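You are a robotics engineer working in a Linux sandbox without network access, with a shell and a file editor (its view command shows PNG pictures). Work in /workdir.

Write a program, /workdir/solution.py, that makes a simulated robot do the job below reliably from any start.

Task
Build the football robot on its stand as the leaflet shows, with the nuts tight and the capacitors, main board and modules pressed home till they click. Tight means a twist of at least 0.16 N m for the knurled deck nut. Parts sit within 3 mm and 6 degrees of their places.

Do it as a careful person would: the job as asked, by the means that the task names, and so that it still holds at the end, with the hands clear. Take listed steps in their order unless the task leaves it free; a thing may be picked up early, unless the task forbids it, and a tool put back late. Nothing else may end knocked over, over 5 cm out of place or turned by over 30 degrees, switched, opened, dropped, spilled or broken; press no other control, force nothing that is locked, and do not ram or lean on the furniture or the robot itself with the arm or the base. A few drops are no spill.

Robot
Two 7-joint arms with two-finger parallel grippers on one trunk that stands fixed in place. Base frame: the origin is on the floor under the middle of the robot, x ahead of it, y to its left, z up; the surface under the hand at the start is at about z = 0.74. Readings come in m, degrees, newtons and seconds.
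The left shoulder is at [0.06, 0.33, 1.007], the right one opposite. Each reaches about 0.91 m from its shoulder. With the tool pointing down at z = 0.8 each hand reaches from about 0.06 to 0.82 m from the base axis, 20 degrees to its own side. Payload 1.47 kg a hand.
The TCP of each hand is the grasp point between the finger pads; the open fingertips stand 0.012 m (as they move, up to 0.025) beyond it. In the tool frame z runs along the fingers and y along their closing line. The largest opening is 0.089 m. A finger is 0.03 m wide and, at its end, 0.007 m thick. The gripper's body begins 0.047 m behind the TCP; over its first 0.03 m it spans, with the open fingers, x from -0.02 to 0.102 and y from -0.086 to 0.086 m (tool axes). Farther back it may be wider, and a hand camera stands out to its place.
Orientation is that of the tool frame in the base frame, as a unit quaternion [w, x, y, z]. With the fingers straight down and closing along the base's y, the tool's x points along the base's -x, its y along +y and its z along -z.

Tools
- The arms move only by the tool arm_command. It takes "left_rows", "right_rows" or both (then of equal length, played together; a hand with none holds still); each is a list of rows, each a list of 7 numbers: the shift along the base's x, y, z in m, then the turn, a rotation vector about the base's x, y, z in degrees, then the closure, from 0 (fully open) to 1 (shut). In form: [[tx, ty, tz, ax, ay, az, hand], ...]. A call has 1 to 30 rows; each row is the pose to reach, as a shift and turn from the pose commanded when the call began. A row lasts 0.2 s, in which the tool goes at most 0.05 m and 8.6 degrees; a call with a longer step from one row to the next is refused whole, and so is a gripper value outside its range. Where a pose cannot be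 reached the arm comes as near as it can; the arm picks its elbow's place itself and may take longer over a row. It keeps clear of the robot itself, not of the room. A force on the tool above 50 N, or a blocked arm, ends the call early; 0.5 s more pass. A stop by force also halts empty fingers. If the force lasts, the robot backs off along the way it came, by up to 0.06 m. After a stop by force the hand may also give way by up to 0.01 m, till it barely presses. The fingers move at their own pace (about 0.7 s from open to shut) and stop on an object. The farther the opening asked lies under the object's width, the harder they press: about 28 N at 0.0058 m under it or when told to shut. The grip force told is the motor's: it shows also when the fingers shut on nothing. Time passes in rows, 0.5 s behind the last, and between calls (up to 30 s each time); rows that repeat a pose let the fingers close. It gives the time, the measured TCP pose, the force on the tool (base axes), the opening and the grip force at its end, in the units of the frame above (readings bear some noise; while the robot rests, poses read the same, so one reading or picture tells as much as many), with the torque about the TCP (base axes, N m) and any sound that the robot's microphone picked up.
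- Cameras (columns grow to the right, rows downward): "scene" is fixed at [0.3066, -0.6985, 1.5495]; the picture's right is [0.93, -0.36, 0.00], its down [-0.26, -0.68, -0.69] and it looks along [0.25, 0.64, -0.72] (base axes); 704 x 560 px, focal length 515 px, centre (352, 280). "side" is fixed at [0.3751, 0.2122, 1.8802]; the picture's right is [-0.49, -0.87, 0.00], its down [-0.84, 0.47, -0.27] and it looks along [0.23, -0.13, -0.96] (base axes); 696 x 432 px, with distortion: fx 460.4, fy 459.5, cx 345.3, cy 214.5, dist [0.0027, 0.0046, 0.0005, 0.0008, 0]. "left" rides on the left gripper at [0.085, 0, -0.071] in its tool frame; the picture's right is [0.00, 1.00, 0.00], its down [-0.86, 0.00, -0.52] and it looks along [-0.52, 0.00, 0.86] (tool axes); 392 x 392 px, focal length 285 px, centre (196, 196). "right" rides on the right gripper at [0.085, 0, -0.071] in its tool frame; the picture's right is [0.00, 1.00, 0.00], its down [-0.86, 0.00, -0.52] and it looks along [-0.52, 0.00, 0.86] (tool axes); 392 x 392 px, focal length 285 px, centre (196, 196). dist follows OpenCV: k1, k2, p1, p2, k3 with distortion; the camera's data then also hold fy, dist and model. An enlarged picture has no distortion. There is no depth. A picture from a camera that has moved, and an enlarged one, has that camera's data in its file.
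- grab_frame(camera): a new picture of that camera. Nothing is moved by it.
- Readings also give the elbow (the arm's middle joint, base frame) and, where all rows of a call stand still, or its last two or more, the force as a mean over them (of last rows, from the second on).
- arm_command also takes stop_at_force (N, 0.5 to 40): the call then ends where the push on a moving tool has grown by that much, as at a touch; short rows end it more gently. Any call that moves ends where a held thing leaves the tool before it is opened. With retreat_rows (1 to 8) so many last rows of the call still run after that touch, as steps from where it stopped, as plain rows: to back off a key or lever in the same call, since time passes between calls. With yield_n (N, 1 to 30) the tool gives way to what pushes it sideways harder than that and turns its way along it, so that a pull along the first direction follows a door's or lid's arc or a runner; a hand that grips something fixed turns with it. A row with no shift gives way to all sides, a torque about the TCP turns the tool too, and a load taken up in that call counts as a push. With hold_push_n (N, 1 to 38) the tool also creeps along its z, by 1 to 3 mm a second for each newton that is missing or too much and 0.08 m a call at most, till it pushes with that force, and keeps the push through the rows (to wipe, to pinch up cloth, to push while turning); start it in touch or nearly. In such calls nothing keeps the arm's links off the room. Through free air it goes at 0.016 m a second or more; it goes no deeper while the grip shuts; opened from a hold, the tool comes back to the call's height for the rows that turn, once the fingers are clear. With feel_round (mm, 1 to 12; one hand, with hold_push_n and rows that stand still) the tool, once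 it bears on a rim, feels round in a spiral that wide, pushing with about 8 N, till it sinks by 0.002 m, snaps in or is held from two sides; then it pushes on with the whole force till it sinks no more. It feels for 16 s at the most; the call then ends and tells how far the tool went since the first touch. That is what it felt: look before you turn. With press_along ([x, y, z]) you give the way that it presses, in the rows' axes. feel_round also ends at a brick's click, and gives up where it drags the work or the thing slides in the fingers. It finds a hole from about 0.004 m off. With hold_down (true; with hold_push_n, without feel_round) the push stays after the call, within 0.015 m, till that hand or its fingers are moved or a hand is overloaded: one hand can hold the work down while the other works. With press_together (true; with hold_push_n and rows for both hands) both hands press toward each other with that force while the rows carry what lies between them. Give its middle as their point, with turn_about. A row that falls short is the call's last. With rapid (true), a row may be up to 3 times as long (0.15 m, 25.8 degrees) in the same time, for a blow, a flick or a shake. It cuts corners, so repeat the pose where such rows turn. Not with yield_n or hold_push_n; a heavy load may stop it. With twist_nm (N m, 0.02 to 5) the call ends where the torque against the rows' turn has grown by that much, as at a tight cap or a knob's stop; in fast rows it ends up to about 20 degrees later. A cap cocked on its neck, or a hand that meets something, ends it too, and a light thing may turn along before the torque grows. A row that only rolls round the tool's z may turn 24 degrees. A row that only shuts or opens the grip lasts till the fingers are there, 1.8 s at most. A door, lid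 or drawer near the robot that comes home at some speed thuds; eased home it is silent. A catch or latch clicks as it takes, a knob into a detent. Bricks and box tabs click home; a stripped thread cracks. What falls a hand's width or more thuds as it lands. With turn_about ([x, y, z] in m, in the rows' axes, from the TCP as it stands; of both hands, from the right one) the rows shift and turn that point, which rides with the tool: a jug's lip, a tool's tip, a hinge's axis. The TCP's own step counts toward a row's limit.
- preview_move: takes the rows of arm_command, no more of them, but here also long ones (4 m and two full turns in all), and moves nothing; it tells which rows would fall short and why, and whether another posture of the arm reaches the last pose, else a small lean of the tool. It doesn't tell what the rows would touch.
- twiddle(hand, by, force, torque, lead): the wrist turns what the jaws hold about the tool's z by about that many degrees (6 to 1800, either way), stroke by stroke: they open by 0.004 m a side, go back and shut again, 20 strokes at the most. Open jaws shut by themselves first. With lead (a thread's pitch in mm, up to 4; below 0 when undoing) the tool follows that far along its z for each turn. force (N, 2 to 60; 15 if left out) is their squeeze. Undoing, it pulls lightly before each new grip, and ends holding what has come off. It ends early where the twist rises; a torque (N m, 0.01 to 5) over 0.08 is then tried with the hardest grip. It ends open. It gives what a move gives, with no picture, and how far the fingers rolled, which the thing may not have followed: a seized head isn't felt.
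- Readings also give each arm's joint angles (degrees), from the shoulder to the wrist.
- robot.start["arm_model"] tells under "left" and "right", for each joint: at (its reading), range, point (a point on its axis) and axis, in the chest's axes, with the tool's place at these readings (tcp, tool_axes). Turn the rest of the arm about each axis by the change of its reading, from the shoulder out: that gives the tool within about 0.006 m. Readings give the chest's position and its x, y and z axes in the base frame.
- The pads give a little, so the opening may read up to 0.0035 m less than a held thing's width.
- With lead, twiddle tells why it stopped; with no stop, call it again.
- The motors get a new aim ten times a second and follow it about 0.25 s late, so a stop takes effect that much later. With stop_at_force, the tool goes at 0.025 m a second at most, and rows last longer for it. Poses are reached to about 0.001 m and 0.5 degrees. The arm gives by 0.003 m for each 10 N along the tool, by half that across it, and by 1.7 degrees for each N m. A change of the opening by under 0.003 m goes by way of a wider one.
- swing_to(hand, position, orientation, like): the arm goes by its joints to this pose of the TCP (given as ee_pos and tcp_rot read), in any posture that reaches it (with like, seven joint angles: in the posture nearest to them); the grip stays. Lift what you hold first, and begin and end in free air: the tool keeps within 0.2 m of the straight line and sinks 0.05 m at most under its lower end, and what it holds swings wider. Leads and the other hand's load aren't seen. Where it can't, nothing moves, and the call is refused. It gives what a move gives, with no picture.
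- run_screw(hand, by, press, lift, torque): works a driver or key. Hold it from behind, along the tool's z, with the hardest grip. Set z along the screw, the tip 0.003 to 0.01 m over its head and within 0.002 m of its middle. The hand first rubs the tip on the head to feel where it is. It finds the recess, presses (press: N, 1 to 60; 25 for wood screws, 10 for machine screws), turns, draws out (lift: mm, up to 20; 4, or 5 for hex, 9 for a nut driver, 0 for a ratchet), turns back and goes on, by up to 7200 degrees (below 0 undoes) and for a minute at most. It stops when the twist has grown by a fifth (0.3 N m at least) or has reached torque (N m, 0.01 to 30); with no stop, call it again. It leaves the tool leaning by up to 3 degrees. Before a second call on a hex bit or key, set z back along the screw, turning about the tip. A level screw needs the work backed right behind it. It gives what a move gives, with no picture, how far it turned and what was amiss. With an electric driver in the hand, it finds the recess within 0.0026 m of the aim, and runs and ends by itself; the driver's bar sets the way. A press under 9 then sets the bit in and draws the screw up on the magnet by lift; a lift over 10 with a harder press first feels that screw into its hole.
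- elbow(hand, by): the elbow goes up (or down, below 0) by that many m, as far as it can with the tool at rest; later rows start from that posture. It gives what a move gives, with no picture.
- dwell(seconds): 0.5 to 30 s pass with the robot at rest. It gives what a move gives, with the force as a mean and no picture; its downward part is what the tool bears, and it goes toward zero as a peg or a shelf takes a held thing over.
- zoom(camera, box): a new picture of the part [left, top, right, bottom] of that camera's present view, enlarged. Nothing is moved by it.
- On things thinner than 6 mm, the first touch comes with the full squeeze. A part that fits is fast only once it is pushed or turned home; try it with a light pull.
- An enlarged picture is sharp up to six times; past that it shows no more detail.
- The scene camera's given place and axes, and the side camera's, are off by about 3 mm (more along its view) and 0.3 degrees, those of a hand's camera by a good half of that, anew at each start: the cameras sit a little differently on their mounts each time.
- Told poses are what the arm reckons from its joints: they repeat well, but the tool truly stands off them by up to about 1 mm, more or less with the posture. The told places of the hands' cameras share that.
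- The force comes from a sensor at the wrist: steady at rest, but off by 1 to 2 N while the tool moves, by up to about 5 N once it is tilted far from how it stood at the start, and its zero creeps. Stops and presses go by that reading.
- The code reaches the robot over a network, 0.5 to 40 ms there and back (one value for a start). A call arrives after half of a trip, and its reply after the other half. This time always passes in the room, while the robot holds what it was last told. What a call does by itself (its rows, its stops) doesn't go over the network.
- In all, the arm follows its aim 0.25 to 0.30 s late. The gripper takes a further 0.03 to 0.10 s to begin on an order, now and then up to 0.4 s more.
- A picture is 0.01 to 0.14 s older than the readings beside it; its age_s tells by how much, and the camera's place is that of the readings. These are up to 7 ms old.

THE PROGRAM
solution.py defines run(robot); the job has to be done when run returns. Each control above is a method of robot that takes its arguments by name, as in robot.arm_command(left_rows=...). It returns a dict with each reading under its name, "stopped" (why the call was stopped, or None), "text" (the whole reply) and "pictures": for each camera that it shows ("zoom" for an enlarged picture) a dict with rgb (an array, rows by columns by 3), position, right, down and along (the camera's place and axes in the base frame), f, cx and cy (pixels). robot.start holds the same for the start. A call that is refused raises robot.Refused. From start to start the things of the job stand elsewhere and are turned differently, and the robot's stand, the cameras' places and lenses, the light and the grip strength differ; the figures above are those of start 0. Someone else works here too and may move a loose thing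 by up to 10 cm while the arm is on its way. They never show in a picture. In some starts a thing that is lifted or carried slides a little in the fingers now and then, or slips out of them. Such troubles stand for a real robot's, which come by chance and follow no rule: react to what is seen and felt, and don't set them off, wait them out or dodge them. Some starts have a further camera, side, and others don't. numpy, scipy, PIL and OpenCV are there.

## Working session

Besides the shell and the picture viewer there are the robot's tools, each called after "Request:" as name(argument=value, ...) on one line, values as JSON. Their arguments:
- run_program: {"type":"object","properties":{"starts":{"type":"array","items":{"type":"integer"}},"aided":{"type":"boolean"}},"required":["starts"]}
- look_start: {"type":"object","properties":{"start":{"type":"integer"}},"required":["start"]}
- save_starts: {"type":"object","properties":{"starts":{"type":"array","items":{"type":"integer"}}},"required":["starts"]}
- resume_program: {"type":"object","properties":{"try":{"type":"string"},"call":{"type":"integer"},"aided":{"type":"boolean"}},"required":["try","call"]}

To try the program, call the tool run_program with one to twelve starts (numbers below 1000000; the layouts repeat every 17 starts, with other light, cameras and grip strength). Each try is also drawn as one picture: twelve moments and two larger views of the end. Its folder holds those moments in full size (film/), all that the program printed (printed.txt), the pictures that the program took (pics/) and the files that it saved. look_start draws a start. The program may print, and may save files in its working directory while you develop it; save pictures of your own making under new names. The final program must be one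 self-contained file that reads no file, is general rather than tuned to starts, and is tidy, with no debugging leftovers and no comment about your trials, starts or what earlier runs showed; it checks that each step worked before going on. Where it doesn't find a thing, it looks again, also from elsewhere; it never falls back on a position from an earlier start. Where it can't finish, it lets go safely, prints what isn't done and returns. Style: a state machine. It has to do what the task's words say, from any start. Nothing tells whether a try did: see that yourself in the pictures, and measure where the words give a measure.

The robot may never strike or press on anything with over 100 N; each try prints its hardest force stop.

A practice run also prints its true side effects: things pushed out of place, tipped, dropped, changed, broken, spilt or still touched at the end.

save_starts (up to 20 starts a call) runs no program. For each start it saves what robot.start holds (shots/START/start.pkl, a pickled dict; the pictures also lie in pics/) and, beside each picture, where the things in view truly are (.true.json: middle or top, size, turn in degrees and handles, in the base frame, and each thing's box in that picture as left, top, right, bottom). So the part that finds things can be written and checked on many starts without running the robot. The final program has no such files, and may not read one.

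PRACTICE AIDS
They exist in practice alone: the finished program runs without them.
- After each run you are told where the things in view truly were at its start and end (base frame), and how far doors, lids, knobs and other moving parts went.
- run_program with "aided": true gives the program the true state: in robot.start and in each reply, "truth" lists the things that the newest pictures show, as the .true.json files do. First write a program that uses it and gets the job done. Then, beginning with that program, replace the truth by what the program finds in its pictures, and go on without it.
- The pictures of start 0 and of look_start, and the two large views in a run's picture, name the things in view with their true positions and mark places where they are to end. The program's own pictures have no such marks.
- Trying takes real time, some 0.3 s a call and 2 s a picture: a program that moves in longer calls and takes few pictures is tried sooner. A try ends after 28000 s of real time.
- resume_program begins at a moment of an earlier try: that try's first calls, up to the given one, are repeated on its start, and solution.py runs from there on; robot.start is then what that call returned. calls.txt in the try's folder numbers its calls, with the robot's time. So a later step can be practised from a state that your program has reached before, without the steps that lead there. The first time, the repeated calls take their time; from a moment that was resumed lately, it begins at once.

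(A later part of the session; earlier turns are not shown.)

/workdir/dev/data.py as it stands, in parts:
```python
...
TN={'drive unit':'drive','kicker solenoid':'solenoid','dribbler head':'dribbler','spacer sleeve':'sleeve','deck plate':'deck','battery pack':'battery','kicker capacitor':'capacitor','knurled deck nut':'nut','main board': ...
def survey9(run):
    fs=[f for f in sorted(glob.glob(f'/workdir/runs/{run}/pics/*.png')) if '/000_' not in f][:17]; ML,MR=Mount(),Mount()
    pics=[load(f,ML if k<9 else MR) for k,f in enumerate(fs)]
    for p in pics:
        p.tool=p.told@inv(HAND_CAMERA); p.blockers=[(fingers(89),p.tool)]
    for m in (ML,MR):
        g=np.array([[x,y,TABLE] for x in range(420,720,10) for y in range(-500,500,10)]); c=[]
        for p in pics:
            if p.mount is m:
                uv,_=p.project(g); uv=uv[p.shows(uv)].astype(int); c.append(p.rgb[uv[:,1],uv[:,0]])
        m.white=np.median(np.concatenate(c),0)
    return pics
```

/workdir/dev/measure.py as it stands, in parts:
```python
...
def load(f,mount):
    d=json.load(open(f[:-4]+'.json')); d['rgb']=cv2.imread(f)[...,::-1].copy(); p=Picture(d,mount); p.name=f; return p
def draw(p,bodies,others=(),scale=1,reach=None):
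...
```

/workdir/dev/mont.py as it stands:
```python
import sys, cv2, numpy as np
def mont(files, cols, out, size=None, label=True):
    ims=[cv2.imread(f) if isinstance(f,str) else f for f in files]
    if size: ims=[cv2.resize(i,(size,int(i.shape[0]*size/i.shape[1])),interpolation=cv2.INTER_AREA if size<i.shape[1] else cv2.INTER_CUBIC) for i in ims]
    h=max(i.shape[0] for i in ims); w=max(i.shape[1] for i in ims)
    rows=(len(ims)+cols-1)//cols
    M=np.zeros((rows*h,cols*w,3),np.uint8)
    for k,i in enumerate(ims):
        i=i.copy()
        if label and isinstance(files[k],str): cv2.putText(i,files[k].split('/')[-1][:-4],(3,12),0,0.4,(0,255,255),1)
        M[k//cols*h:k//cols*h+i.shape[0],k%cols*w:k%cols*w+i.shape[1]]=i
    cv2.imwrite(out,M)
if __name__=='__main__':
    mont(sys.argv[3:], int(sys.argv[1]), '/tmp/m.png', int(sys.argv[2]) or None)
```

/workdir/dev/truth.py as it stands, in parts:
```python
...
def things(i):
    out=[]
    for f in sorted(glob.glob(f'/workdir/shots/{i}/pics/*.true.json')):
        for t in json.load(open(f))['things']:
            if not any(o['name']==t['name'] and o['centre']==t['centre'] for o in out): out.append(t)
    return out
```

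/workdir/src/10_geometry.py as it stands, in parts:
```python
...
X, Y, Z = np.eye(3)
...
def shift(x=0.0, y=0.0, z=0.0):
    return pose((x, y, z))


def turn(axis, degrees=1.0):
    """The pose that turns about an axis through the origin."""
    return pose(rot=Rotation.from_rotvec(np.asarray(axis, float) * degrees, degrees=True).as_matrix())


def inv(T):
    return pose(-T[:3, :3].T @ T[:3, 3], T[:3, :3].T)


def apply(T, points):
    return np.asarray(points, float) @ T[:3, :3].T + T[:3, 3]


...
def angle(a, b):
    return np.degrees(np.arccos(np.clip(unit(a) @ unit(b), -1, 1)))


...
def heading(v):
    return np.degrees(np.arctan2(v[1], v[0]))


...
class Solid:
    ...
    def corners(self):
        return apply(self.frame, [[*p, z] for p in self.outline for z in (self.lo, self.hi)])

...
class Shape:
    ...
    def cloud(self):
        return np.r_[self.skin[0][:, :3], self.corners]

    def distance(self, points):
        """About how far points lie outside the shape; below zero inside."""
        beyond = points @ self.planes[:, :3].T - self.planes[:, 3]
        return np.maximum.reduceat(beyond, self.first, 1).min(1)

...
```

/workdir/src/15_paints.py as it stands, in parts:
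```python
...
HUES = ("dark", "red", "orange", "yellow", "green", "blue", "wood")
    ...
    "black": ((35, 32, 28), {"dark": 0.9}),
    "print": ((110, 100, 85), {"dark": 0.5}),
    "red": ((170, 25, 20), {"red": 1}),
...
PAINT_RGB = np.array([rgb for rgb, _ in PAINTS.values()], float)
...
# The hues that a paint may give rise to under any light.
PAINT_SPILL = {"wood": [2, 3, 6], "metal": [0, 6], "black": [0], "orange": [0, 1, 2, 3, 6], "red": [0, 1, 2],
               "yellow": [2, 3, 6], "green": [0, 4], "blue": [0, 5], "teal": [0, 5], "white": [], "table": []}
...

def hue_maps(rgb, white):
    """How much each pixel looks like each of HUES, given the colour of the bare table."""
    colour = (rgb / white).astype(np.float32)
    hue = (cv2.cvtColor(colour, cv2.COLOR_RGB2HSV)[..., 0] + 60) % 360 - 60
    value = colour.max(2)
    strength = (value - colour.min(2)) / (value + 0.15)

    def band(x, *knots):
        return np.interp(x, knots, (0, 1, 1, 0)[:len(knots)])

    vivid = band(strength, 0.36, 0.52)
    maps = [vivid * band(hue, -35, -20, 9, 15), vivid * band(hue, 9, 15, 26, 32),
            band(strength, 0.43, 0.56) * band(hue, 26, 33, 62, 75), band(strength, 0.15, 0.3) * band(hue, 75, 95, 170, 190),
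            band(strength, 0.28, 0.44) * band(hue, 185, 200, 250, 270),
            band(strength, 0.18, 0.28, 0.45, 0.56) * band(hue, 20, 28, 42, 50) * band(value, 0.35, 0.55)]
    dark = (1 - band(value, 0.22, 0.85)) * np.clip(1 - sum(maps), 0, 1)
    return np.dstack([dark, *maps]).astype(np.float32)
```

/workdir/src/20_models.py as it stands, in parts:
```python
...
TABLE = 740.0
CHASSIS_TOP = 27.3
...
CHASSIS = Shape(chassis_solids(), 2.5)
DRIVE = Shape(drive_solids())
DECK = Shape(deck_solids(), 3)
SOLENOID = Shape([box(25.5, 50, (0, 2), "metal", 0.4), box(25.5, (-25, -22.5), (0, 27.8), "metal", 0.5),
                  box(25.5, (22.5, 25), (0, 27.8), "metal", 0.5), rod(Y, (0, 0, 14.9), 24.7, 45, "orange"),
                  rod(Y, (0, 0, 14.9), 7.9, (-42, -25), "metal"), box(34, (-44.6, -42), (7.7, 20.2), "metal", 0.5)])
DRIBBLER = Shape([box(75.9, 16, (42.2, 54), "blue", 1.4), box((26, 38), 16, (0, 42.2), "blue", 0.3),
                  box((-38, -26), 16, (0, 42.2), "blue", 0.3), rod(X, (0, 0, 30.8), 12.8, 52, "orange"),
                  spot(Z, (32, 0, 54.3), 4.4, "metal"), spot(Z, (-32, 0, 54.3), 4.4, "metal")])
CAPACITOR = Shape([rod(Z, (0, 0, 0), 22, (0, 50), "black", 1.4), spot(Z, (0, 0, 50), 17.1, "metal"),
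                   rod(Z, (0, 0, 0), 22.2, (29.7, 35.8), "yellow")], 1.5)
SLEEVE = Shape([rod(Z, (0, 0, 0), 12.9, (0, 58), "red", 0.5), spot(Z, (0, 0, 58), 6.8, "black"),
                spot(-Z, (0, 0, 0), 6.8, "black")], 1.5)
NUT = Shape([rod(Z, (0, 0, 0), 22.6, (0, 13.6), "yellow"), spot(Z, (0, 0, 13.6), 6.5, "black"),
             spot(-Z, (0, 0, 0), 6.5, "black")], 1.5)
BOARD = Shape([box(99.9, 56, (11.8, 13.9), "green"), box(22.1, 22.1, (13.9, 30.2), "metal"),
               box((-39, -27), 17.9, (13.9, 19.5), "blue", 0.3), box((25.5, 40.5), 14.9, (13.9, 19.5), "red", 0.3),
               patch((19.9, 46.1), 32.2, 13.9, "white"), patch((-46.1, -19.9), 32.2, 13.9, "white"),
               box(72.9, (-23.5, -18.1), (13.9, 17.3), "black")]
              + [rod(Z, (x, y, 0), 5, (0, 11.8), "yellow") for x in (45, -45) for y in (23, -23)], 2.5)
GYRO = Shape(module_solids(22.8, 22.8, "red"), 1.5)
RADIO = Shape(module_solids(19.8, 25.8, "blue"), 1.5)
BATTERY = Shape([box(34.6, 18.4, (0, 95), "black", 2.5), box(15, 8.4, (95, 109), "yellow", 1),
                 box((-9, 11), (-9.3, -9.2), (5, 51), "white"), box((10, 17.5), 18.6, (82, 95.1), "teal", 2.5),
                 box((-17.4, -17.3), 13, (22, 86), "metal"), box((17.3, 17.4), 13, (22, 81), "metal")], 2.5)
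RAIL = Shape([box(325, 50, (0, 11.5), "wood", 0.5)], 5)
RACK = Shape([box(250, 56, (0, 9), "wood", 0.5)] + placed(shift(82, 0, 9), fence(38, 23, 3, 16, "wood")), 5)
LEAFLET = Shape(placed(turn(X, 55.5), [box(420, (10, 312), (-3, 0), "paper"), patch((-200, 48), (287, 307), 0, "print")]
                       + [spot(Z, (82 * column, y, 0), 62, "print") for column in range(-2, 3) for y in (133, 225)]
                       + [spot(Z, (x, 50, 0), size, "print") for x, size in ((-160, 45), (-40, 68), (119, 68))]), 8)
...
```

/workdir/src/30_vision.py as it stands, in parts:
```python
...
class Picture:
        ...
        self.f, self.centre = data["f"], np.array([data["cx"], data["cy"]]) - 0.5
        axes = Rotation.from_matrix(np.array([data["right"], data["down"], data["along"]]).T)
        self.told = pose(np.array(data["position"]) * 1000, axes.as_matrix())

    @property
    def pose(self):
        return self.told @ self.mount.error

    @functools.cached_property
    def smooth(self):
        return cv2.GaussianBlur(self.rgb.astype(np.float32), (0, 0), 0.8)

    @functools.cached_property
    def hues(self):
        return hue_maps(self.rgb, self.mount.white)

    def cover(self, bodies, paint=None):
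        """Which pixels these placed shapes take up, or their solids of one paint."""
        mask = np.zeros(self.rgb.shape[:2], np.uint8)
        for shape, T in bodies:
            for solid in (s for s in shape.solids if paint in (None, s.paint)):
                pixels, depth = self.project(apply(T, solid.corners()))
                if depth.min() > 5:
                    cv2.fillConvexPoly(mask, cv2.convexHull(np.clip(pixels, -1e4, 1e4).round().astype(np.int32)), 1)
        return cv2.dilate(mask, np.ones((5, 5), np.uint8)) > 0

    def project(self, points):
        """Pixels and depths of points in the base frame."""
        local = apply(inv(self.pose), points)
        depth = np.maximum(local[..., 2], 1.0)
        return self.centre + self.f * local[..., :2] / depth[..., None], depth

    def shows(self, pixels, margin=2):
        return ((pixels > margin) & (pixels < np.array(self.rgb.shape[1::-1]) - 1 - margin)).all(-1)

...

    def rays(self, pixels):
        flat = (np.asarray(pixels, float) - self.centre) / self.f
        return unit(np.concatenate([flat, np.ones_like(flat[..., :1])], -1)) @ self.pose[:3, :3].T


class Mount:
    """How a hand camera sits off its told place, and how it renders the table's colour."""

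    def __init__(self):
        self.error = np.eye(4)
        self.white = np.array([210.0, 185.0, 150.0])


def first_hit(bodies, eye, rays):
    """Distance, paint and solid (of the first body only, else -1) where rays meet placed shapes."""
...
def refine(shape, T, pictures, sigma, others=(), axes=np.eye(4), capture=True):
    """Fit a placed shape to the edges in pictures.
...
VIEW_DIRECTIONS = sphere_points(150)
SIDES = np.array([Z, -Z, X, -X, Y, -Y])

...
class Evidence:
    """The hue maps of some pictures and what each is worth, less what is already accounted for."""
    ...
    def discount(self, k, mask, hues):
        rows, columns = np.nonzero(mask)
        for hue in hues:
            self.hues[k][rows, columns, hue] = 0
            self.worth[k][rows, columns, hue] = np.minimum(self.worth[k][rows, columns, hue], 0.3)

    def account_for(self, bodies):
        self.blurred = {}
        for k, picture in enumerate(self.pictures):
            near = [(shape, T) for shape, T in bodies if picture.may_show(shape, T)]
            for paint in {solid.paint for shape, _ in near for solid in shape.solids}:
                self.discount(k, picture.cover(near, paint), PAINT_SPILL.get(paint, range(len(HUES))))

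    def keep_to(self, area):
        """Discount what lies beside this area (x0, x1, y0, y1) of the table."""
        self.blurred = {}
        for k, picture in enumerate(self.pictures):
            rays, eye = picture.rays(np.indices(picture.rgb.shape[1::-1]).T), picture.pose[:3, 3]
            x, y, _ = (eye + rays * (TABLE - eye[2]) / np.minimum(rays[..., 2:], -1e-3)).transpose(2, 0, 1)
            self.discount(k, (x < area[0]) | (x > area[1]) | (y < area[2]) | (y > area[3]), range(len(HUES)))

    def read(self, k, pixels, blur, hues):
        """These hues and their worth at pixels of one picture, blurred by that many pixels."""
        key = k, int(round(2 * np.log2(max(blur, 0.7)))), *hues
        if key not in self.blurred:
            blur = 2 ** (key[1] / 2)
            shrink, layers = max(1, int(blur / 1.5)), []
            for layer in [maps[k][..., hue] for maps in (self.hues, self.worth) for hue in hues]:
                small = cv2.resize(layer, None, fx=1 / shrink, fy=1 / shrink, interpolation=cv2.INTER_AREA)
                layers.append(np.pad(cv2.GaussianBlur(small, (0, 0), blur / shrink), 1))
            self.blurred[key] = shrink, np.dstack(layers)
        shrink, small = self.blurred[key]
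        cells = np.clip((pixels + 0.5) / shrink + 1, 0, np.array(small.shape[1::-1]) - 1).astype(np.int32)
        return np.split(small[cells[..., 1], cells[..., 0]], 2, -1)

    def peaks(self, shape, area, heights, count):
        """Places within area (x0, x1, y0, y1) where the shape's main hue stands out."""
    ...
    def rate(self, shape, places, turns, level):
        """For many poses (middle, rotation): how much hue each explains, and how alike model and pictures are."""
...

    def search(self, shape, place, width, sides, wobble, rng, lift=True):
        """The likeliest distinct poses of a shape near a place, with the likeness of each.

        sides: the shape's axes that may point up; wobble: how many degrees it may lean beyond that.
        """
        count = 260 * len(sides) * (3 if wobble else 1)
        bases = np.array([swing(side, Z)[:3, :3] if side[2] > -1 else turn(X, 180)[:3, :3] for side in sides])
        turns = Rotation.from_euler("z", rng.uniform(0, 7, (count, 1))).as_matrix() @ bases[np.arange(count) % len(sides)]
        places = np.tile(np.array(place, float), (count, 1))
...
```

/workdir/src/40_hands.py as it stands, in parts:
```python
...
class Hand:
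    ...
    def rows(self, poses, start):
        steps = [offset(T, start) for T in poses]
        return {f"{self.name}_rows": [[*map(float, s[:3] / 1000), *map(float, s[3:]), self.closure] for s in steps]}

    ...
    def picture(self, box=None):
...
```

View /tmp/m.png

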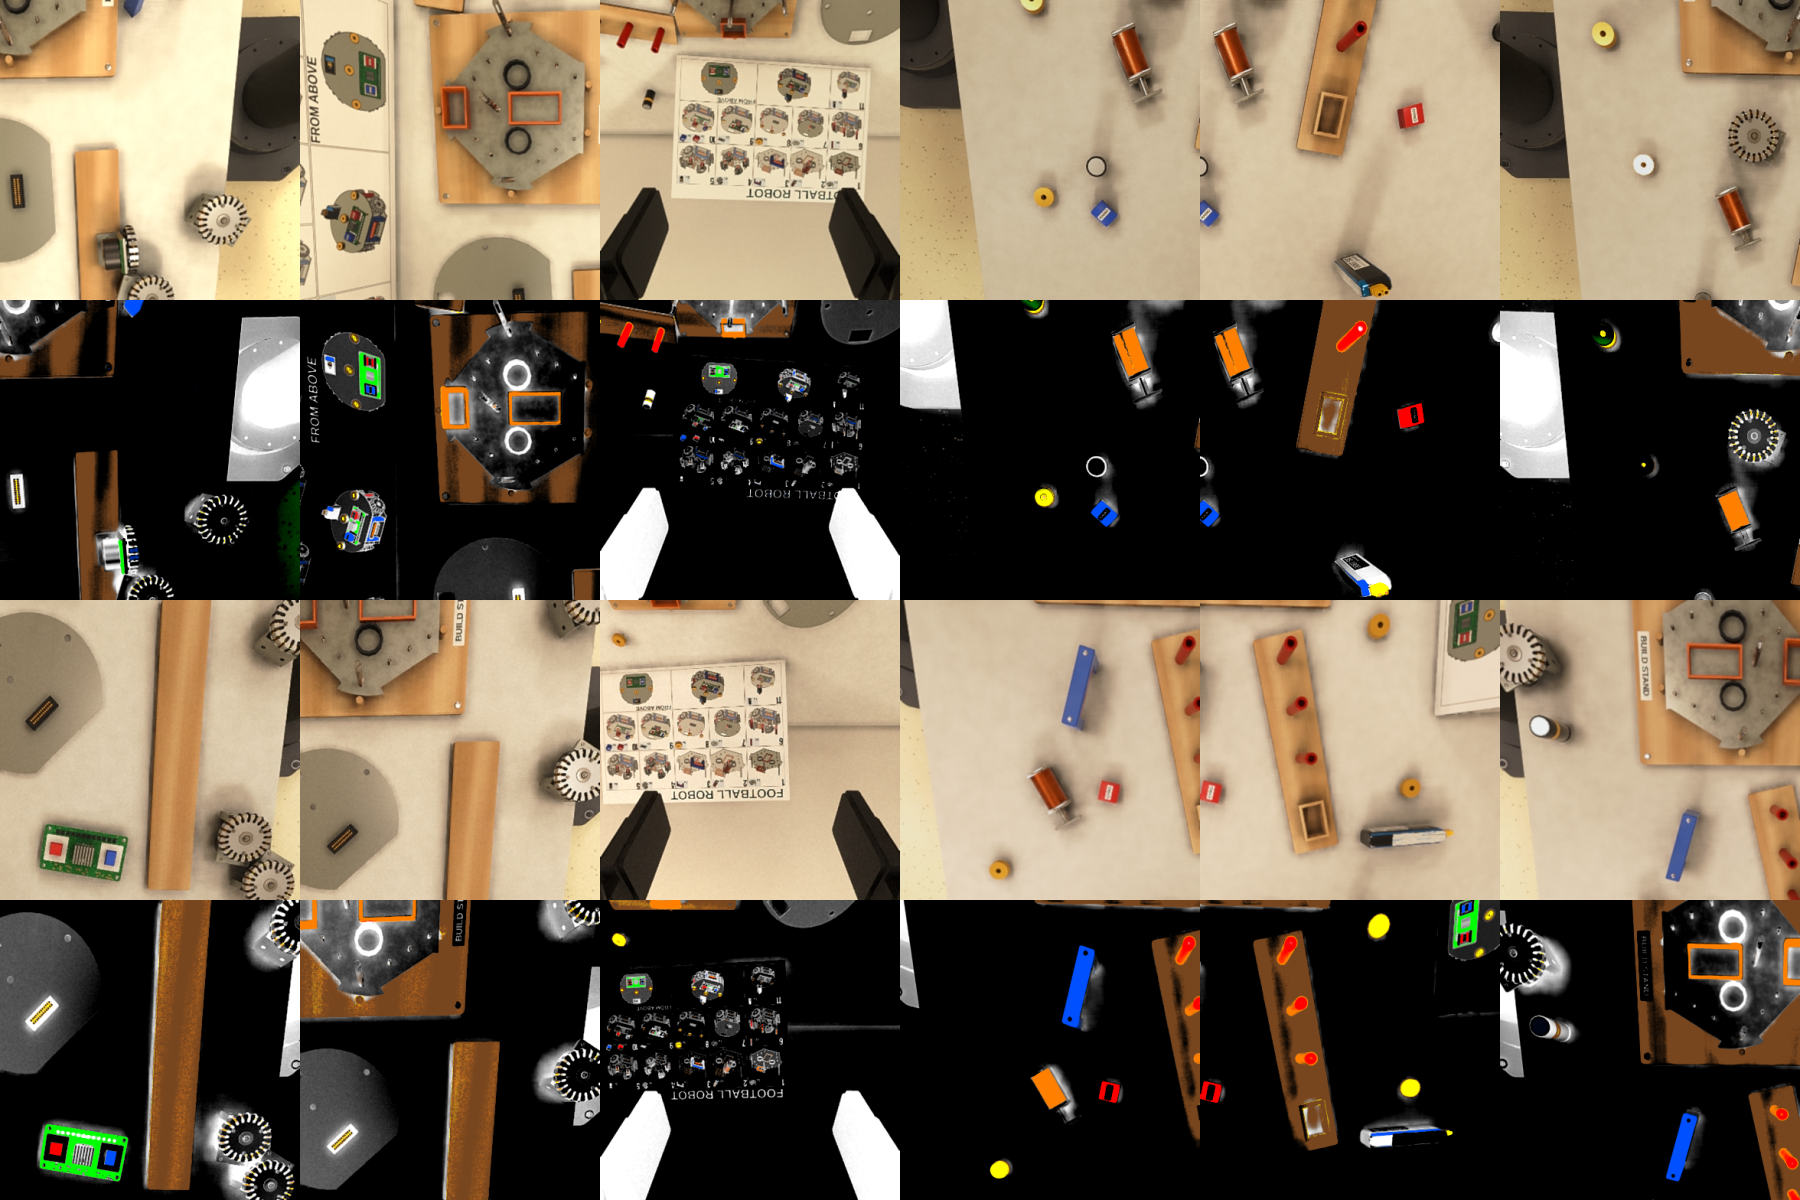

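```bash
cd /workdir && python - <<'E'
s=open('src/15_paints.py').read()
a=s.index("def hue_maps")
s=s[:a]+'''def table_colour(rgb, on_table):
    """The colour of the bare table in a picture: that of the brighter ones among the paler pixels."""
    pixels = rgb[on_table if on_table.mean() > 0.1 else np.ones_like(on_table)][::7].astype(float)
    paleness = pixels[:, 2] / (pixels[:, 0] + 30)
    pixels = pixels[(paleness > 0.8 * np.percentile(paleness, 85)) & (pixels[:, 1] >= 0.7 * np.percentile(pixels[:, 1], 85))]
    return np.percentile(pixels, 60, axis=0) + 1 if len(pixels) else PAINT_RGB[-1]


def hue_maps(rgb, white):
    """How much each pixel looks like each of HUES, given the colour of the bare table."""
    colour = (rgb / white).astype(np.float32)
    hue = (cv2.cvtColor(colour, cv2.COLOR_RGB2HSV)[..., 0] + 60) % 360 - 60
    value = colour.max(2)
    strength = (value - colour.min(2)) / (value + 0.15)

    def band(x, *knots):
        return np.interp(x, knots, (0, 1, 1, 0)[:len(knots)])

    vivid = band(strength, 0.36, 0.52)
    glare = band(colour[..., 1], 1.16, 1.28)
    maps = [vivid * band(hue, -35, -20, 9, 15), vivid * band(hue, 9, 15, 26, 32),
            np.maximum(band(strength, 0.43, 0.56) * band(hue, 26, 33, 62, 75), 0.8 * glare),
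            band(strength, 0.15, 0.3) * band(hue, 75, 95, 170, 190) * (1 - glare),
            band(strength, 0.28, 0.44) * band(hue, 185, 200, 250, 270) * (1 - glare),
            band(strength, 0.18, 0.28, 0.45, 0.56) * band(hue, 20, 28, 42, 50) * band(value, 0.35, 0.55)]
    dark = (1 - band(value, 0.22, 0.85)) * np.clip(1 - sum(maps), 0, 1)
    return np.dstack([dark, *maps]).astype(np.float32)
'''
s=s.replace('"metal": [0, 6]','"metal": [0, 3, 6]').replace('"print": ((110, 100, 85), {"dark": 0.5})','"print": ((110, 100, 85), {"dark": 0.3})')
open('src/15_paints.py','w').write(s)

s=open('src/30_vision.py').read()
s=s.replace('''    @functools.cached_property
    def hues(self):
        return hue_maps(self.rgb, self.mount.white)
''','''    @functools.cached_property
    def hues(self):
        return hue_maps(self.rgb, table_colour(self.rgb, self.shows_table((330, 880, -600, 600))))

    def shows_table(self, area):
        """Which pixels look toward this area (x0, x1, y0, y1) of the table."""
        rays, eye = self.rays(np.indices(self.rgb.shape[1::-1]).T), self.pose[:3, 3]
        x, y, _ = (eye + rays * (TABLE - eye[2]) / np.minimum(rays[..., 2:], -1e-3)).transpose(2, 0, 1)
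        return (x > area[0]) & (x < area[1]) & (y > area[2]) & (y < area[3])
''')
a=s.index("            rays, eye = picture.rays(np.indices"); b=s.index("    def read(self")
s=s[:a]+'''            self.discount(k, ~picture.shows_table(area), range(len(HUES)))

'''+s[b:]
s=s.replace('''    """How a hand camera sits off its told place, and how it renders the table's colour."""

    def __init__(self):
        self.error = np.eye(4)
        self.white = np.array([210.0, 185.0, 150.0])
''','''    """How a hand camera sits off its told place."""

    def __init__(self):
        self.error = np.eye(4)
''')
a=s.index("    def search(self")
s=s[:a]+'''    def search(self, kind, place, width, grounds, rng):
        """The likeliest distinct poses of a kind of thing near a place, with the likeness of each.

        grounds: the heights that it may rest on.
        """
        shape, wobble, spin = kind.shape, kind.wobble, 0.0
        count = 260 * kind.sides * (3 if wobble else 1)
        side = np.arange(count) % kind.sides
        yaws = rng.uniform(*kind.yaws, (count, 1))
        turns = Rotation.from_euler("z", yaws, degrees=True).as_matrix() @ SIDES_UP[side]
        places, ground = np.tile(np.array(place, float), (count, 1)), rng.choice(grounds, count)
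        resting = rng.random(count) < (0.6 if wobble else 1)
        for level, keep in ((0, 40), (0, 24), (0, 16), (1, 12), (1, 9), (1, 7)):
            leans = rng.normal(size=(len(places), 3)) * [wobble, wobble, spin]
            turns = Rotation.from_rotvec(leans, degrees=True).as_matrix() @ turns
            places = places + rng.normal(size=places.shape) * width
            floor = ground - (turns[:, 2] @ (shape.corners - shape.middle).T).min(1) if kind.loose else shape.middle[2] + kind.level
            places[:, 2] = np.where(resting, floor, np.maximum(places[:, 2], floor))
            gain, likeness = self.rate(shape, places, turns, level)
            worth = gain + likeness * np.abs(gain).max() * 0.7
            worth -= 0.04 * np.abs(worth).max() * ~resting
            axes = turns[..., 2] if shape.round else turns.reshape(-1, 9) / np.sqrt(3)
            upright, chosen, twins = np.where(side == 0, worth, -np.inf).argmax(), [], np.zeros(len(places))
            while len(chosen) < keep and np.isfinite(worth.max()):
                chosen.append(worth.argmax())
                twins += axes @ axes[chosen[-1]] > 0.92
                worth[chosen[-1]] = worth[twins >= (1 if level else 3)] = -np.inf
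            chosen += [upright] * (upright not in chosen)
            found = [(pose(places[k], turns[k]) @ shift(*-shape.middle), likeness[k]) for k in chosen]
            if likeness[chosen].max() < 0.25 + 0.1 * level:
                return []
            again = np.repeat(chosen, 40 if level else 20)
            places, turns, resting, side, ground = (rows[again] for rows in (places, turns, resting, side, ground))
            width, wobble, spin = width * 0.6, wobble * 0.65, spin * 0.6 if spin else 10.0
        return found
'''
s=s.replace("SIDES = np.array([Z, -Z, X, -X, Y, -Y])","SIDES_UP = np.array([T[:3, :3] for T in (np.eye(4), turn(Y, -90), turn(X, 180), turn(Y, 90), turn(X, 90), turn(X, -90))])")
open('src/30_vision.py','w').write(s)
E
cat > src/35_finding.py <<'E'
# ---------------------------------------------------------------- finding the things on the table

@dataclasses.dataclass(frozen=True, eq=False)
class Kind:
    """What a kind of thing looks like and how it may lie."""
    name: str
    shape: Shape
    count: int = 1
    sides: int = 1          # how many of SIDES_UP it may rest on
    wobble: float = 0.0     # degrees that it may lean beyond that
    twins: tuple = ()       # turns about its middle that leave it looking much the same
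    yaws: tuple = (0, 360)
    loose: bool = True
    level: float = TABLE    # the height of a fixed thing's origin


HALF_TURN = (turn(Z, 180),)
FACING_US = (-115, -65)
KINDS = {kind.name: kind for kind in (
    Kind("chassis", CHASSIS, yaws=FACING_US, loose=False, level=TABLE + CHASSIS_TOP),
    Kind("leaflet", LEAFLET, yaws=FACING_US, loose=False),
    Kind("rack", RACK, twins=HALF_TURN, loose=False),
    Kind("rail", RAIL, loose=False),
    Kind("board", BOARD, sides=3, twins=HALF_TURN),
    Kind("dribbler", DRIBBLER, sides=6),
    Kind("solenoid", SOLENOID, sides=4, twins=HALF_TURN),
    Kind("deck", DECK),
    Kind("sleeve", SLEEVE, 3, sides=2),
    Kind("gyro", GYRO, sides=6),
    Kind("radio", RADIO, sides=6, twins=(turn(Z, 90),)),
    Kind("battery", BATTERY, sides=6, twins=HALF_TURN),
    Kind("drive", DRIVE, 4, sides=6, wobble=15),
    Kind("capacitor", CAPACITOR, 2, sides=3),
    Kind("nut", NUT, 3, sides=2))}
SURE, LIKELY, DOUBTFUL = 1.4, 1.2, 0.95


@dataclasses.dataclass(eq=False)
class Thing:
    kind: Kind
    pose: np.ndarray
    merit: float = 0.0      # how well pictures bear it out
    seated: bool = False

    @property
    def body(self):
        return self.kind.shape, self.pose

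    @property
    def middle(self):
        return apply(self.pose, self.kind.shape.middle)


def gap(shape, T, others, sparse=1):
    """About the least distance between a placed shape and the others; below zero where they overlap."""
    least = 50.0
    for other, S in others:
        between = inv(T) @ S
        if np.linalg.norm(apply(between, other.middle) - shape.middle) < shape.radius + other.radius + least:
            points = apply(between, other.cloud[::sparse])
            points = points[((points > shape.corners.min(0) - least) & (points < shape.corners.max(0) + least)).all(1)]
            least = min(least, shape.distance(points).min(initial=least))
    return least


def around(point, reach):
    return point[0] - reach, point[0] + reach, point[1] - reach, point[1] + reach


class Scene:
    """What is known of the things on the table."""

    def __init__(self):
        self.things, self.rng = [], np.random.default_rng(0)

    def all(self, name):
        return [thing for thing in self.things if thing.kind.name == name]

    def bodies(self, but=None):
        return [thing.body for thing in self.things if thing is not but]

    def missing(self, kind):
        return kind.count - len(self.all(kind.name))

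    @property
    def table(self):
        """The table's top as x0, x1, y0, y1; the stand is screwed to its middle."""
        x, y = self.all("chassis")[0].pose[:2, 3]
        return x - 240, x + 400, y - 645, y + 645

    def ground(self, point):
        """The height of what is known to lie under a point."""
        far, _, _ = first_hit(self.bodies(), np.r_[point[:2], TABLE + 150], -Z[None])
        return TABLE + max(150 - far[0], 0)

    def fit(self, kind, T, evidence, width):
        """A thing fitted to the edges in the pictures, from a pose that may be off by about that width."""
        lean, rise = (1 + kind.wobble / 2, width / (2 if kind.wobble else 5)) if kind.loose else (0.1, 0.3)
        others = self.bodies()
        T, borne = refine(kind.shape, T, evidence.pictures, (width, width, rise, lean, lean, 5), others)
        usual = 0.1 * (T[2, 2] > 0.9 or kind.wobble > 0)
        return Thing(kind, T, borne + evidence.likeness(kind.shape, T) + usual)

    def candidates(self, kind, evidence, area):
        """The best fit of a kind of thing at each of the likeliest places within an area."""
        shape, count, found = kind.shape, self.missing(kind), []
        width = np.clip(shape.radius / 4, 6, 50)
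        heights = TABLE + max(shape.middle[2], 10) * np.array([0.6, 1, 1.4]) if kind.loose else kind.level + shape.middle[2:]
        searches = [evidence.search(kind, place, width, [TABLE, self.ground(place)], self.rng)
                    for place in evidence.peaks(shape, area, heights, count + 3)]
        for guesses in sorted(filter(None, searches), key=lambda guesses: -guesses[0][1]):
            best = guesses[0][1]
            if best < 0.55 or sum(thing.merit > best + 0.5 for thing in found) >= count:
                break
            poses = [T for T, likeness in guesses if likeness > 0.8 * best][:6 if kind.wobble else 2]
            poses += [T for T, _ in guesses[len(poses):] if T[2, 2] > 0.9 and kind.sides > 1][:1]
            poses += [poses[0] @ shift(*shape.middle) @ twin @ shift(*-shape.middle) for twin in kind.twins]
            fit = max((self.fit(kind, T, evidence, min(width / 3, 8)) for T in poses), key=lambda thing: thing.merit)
            found = [thing for thing in found if not self.same(thing, fit) or thing.merit > fit.merit]
            found += [fit] * (not any(self.same(thing, fit) for thing in found))
        return found

    @staticmethod
    def same(one, other):
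        return np.linalg.norm(one.middle - other.middle) < 0.6 * min(one.kind.shape.radius, other.kind.shape.radius)

    def accept(self, pool, least, evidence):
        """Take on the candidates of at least that merit which are still wanted and lie in no other thing."""
        for thing in sorted(pool, key=lambda thing: -thing.merit):
            if thing.merit >= least and self.missing(thing.kind) and not any(self.same(thing, t) for t in self.things):
                if gap(*thing.body, self.bodies(), 3) > -6:
                    self.things.append(thing)
                    evidence.account_for([thing.body])

    def find_fixtures(self, pictures):
        evidence = Evidence(pictures, self.bodies())
        for kind in (kind for kind in KINDS.values() if not kind.loose and self.missing(kind)):
            if kind.name == "chassis":
                area = (400, 800, -300, 300)
            elif self.all("chassis"):
                evidence.keep_to(self.table if kind.name != "leaflet" else (self.table[0], 3000, -1000, 1000))
                area = self.table if kind.name != "leaflet" else (self.table[0] + 400, self.table[1] + 50, -300, 300)
            else:
                return
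            self.accept(self.candidates(kind, evidence, area), DOUBTFUL, evidence)

    def take_in(self, pictures, area=None):
        """Check the loose things that these pictures show, and look for missing ones within an area."""
        area = area or self.table
        shown = [thing for thing in self.things if thing.kind.loose and not thing.seated
                 and sum(p.shows_whole(*thing.body) for p in pictures) >= min(2, len(pictures))]
        self.things = [thing for thing in self.things if thing not in shown]
        evidence = Evidence(pictures, self.bodies())
        evidence.keep_to(self.table)
        pool = [self.fit(thing.kind, thing.pose, evidence, 2.5) for thing in shown]
        self.accept([thing for thing in pool if not thing.kind.wobble], SURE, evidence)
        for least in (SURE, LIKELY, DOUBTFUL):
            for kind in (kind for kind in KINDS.values() if kind.loose and self.missing(kind)):
                pool += self.candidates(kind, evidence, area)
                self.accept(pool, SURE, evidence)
            self.accept(pool, least, evidence)
E
python - <<'E'
s=open('/workdir/src/30_vision.py').read()
s=s.replace('''    def rays(self''','''    def shows_whole(self, shape, T):
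        pixels = self.project(apply(T, shape.corners))[0]
        return self.shows(pixels).mean() > 0.7

    def rays(self''')
open('/workdir/src/30_vision.py','w').write(s)
s=open('/workdir/dev/data.py').read()
a=s.index("    for m in (ML,MR):"); s=s[:a]+"    return pics\n"
s+='''def compare(scene,truth):
    out=[]
    for name,kind in KINDS.items():
        line=''
        for th in scene.all(name):
            T=th.pose; sh=kind.shape; c=th.middle; tt=[t_ for t_ in truth if TN.get(t_['name'])==name]; e=f'{c.round(0)} {heading(T[:3,0]):.0f}' if name=='leaflet' or th.merit<1.3 else ''
            tilt=angle(T[:3,2],Z)
            if tt:
                t_=min(tt,key=lambda t_:np.linalg.norm(np.array(t_['centre'])*1000-c)); d=np.linalg.norm(c-np.array(t_['centre'])*1000)
                dy=0 if sh.round or tilt>30 else (heading(T[:3,0])-t_['yaw']+180)%360-180
                if name=='dribbler': dy=(dy+90)%180-90
                e=f"e{d:.0f}" if d<7 and abs(tilt-t_['tilt'])<9 and abs(dy)<9 else f"BAD {c.round(0)} d {d:.0f} tilt {tilt:.0f}/{t_['tilt']} dy {dy:.0f}"
            line+=f' {th.merit:.2f} {e},'
        out.append(name+(' MISSING' if scene.missing(kind) else '')+line)
    return ' '.join(out)
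'''
open('/workdir/dev/data.py','w').write(s)
E
cat > dev/t_search.py <<'E'
import os; os.environ['OMP_NUM_THREADS']=os.environ['OPENBLAS_NUM_THREADS']='1'
exec(open('/workdir/dev/data.py').read()); cv2.setNumThreads(1)
for run in sys.argv[1:]:
    pics=survey9(run); truth=json.load(open(f'/workdir/runs/{run}/truth.json')); t0=time.time()
    sc=Scene(); sc.find_fixtures(pics); t1=time.time(); sc.take_in(pics)
    print(run,'t %.0f %.0f'%(t1-t0,time.time()-t1),compare(sc,truth),flush=True)
    pickle.dump([(t.kind.name,t.pose) for t in sc.things],open(f'/tmp/{run}.pkl','wb'))
    mont([draw(p,sc.bodies()) for p in pics],5,f'/tmp/{run}.png')
E
python dev/t_search.py 009_start{17,18,19,20} > /tmp/a.txt 2>&1 & python dev/t_search.py 009_start{21,22,23,24,25} > /tmp/b.txt 2>&1; wait; cat /tmp/a.txt /tmp/b.txt
```

```text
009_start17 t 12 60 chassis 1.35 , leaflet 1.35 [ 929. -129.  872.] -95, rack 1.55 , rail 1.54 , board 1.62 , dribbler 1.72 e3, solenoid 1.38 e3, deck 1.62 e1, sleeve 1.74 e2, 1.65 e2, 1.57 e2, gyro 1.81 , radio 1.84 , battery 1.48 BAD [ 671. -445.  795.] d 1 tilt 1/0 dy -11, drive 1.45 e5, 1.40 e2, 1.20 BAD [515.  51. 767.] d 12 tilt 101/13 dy 0, 1.17 BAD [421. 256. 767.] d 13 tilt 96/95 dy 0, capacitor MISSING 1.46 e2, nut 1.66 e3, 1.56 e2, 1.40 e2,
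009_start18 t 6 52 chassis 1.52 , leaflet 1.36 [841. -99. 872.] -86, rack 1.49 , rail 1.41 , board 1.77 , dribbler 1.70 e2, solenoid 1.39 e1, deck 1.63 e2, sleeve 1.50 e2, 1.45 e1, 1.44 e2, gyro 1.74 , radio 1.75 , battery 1.35 e5, drive 1.19 BAD [326. 341. 765.] d 16 tilt 108/95 dy 0, 1.19 BAD [320.  70. 763.] d 10 tilt 96/95 dy 0, 1.15 BAD [331. -97. 763.] d 14 tilt 95/95 dy 0, 0.97 BAD [ 469. -416.  773.] d 351 tilt 162/95 dy 0, capacitor 1.57 e2, 1.09 BAD [362. 294. 765.] d 464 tilt 1/0 dy 0, nut 1.47 e2, 1.37 e2, 1.08 e2,
009_start19 t 5 25 chassis 1.48 , leaflet 1.42 [885.  93. 872.] -99, rack 1.59 , rail 1.50 , board 1.77 , dribbler 1.62 e1, solenoid 1.52 e2, deck 1.74 e5, sleeve 1.66 e1, 1.46 e1, 1.36 e1, gyro 1.85 , radio 1.83 , battery 1.39 e6, drive 1.55 e4, 1.55 e5, 1.53 e6, 1.52 e4, capacitor 1.48 e2, 1.62 e1, nut 1.65 e1, 1.62 e1, 1.54 e1,
009_start20 t 5 47 chassis 1.52 , leaflet 1.26 [808. -91. 872.] -96, rack 1.61 , rail 1.41 , board 1.74 , dribbler 1.69 e3, solenoid 1.51 e2, deck 1.46 e2, sleeve 1.55 e2, 1.54 e3, 1.49 BAD [ 642. -287.  769.] d 9 tilt 0/0 dy 0, gyro 1.82 , radio 1.78 , battery 1.31 BAD [ 557. -469.  794.] d 3 tilt 0/0 dy -11, drive MISSING 1.56 e5, 1.49 BAD [322. 491. 763.] d 8 tilt 85/96 dy 0, 1.16 BAD [344. 266. 763.] d 8 tilt 102/95 dy 0, capacitor 1.53 e3, 1.17 BAD [421.  33. 765.] d 196 tilt 0/0 dy 0, nut 1.55 e3, 1.46 e3, 1.39 e3,
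009_start21 t 12 41 chassis 1.45 , leaflet MISSING rack 1.59 , rail 1.49 , board 1.76 , dribbler 1.63 e1, solenoid 1.31 e1, deck 1.65 e4, sleeve 1.71 e1, 1.70 e1, 1.57 e2, gyro 1.79 , radio 1.75 , battery 1.00 BAD [ 843. -250.  794.] d 254 tilt 0/0 dy 24, drive 1.67 e6, 1.61 e5, 1.59 e5, 1.47 e6, capacitor 1.56 e0, 1.21 BAD [ 845. -103.  765.] d 501 tilt 1/0 dy 0, nut 1.50 e1, 1.43 e0, 0.99 e1,
009_start22 t 6 24 chassis 1.51 , leaflet 1.37 [ 838. -107.  872.] -82, rack 1.56 , rail 1.31 , board 1.82 , dribbler 1.69 e3, solenoid 1.60 e3, deck 1.69 e2, sleeve 1.56 e3, 1.53 e3, 1.41 e4, gyro 1.84 , radio 1.82 , battery 1.37 BAD [ 625. -585.  795.] d 4 tilt 1/0 dy -10, drive 1.50 e2, 1.50 e4, 1.41 e2, 1.36 e6, capacitor 1.61 e4, 1.60 e4, nut 1.68 e3, 1.49 e4, 1.12 BAD [ 649. -602.  751.] d 198 tilt 90/0 dy 0,
009_start23 t 6 52 chassis 1.52 , leaflet 1.28 [818.  59. 871.] -95, rack 1.50 , rail 1.38 , board 1.68 , dribbler 1.53 e2, solenoid 1.41 e3, deck 1.60 e2, sleeve 1.45 BAD [ 615. -235.  769.] d 9 tilt 0/0 dy 0, 1.38 e2, 1.34 e2, gyro 1.71 , radio 1.74 , battery 1.31 BAD [ 781. -195.  795.] d 1 tilt 0/0 dy -179, drive 1.37 BAD [455. 662. 763.] d 9 tilt 102/95 dy 0, 1.16 BAD [334. 220. 769.] d 32 tilt 19/95 dy -55, 1.15 BAD [351. 467. 776.] d 24 tilt 161/95 dy 0, 1.14 BAD [369. 175. 764.] d 16 tilt 102/95 dy 0, capacitor 1.54 e1, 1.10 BAD [ 773. -194.  765.] d 368 tilt 1/0 dy 0, nut 1.59 e2, 1.56 e2, 1.29 BAD [ 882. -257.  751.] d 203 tilt 90/0 dy 0,
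009_start24 t 8 50 chassis 1.43 , leaflet 1.29 [832.  78. 872.] -94, rack 1.54 , rail 1.57 , board 1.76 , dribbler 1.55 e2, solenoid 1.50 e1, deck 1.75 e3, sleeve 1.71 e2, 1.63 e2, 1.62 e2, gyro 1.86 , radio 1.77 , battery 1.44 e1, drive MISSING 1.64 e2, 1.57 e3, 1.22 BAD [376. 260. 764.] d 17 tilt 106/96 dy 0, capacitor 1.53 e2, 1.10 BAD [463. 338. 765.] d 681 tilt 0/0 dy 0, nut 1.30 e2, 1.22 e2, 1.07 e1,
009_start25 t 6 30 chassis 1.45 , leaflet 1.39 [848. -13. 872.] -94, rack 1.58 , rail 1.44 , board 1.78 , dribbler 1.66 e3, solenoid 1.48 e5, deck 1.68 e3, sleeve 1.66 e4, 1.63 e4, 1.61 e4, gyro 1.84 , radio 1.79 , battery 1.39 e2, drive 1.56 e4, 1.41 e3, 1.27 BAD [344. 187. 763.] d 10 tilt 95/95 dy 0, 1.25 e6, capacitor 1.65 e4, 1.00 BAD [399.  72. 765.] d 225 tilt 0/0 dy 0, nut 1.54 e4, 1.53 e3, 1.30 e4,
```

```bash
cd /workdir && ls src dev && cat > /tmp/t.py <<'E'
exec(open('/workdir/dev/data.py').read())
ims=[]
for run,c in (('009_start17',(411,253,760)),('009_start17',(508,41,765)),('009_start17',(648,-176,765)),('009_start18',(318,-100,760)),('009_start20',(398,27,760)),('009_start25',(367,72,760))):
    pics=survey9(run); known=[(KINDS[n].shape,T) for n,T in pickle.load(open(f'/tmp/{run}.pkl','rb'))]
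    row=[]
    for p in pics:
        uv,d=p.project(np.array(c,float))
        if p.shows(uv,5) and len(row)<4:
            im=np.pad(draw(p,[b for b in known if np.linalg.norm(b[1][:3,3]-c)<110],scale=2),((120,120),(120,120),(0,0))); u,v=(uv*2).astype(int)
            row.append(im[v:v+240,u:u+240])
    ims+=row+[np.zeros((240,240,3),np.uint8)]*(4-len(row))
mont(ims,8,'/tmp/m.png')
E
python /tmp/t.py
```

```text
dev:
base.py
build.sh
data.py
fit0.py
fit1.py
fit2.py
fit3.py
measure.py
mont.py
ortho.py
shapes0.py
t_search.py
truth.py
x_survey.py

src:
10_geometry.py
15_paints.py
20_models.py
30_vision.py
35_finding.py
40_hands.py
```

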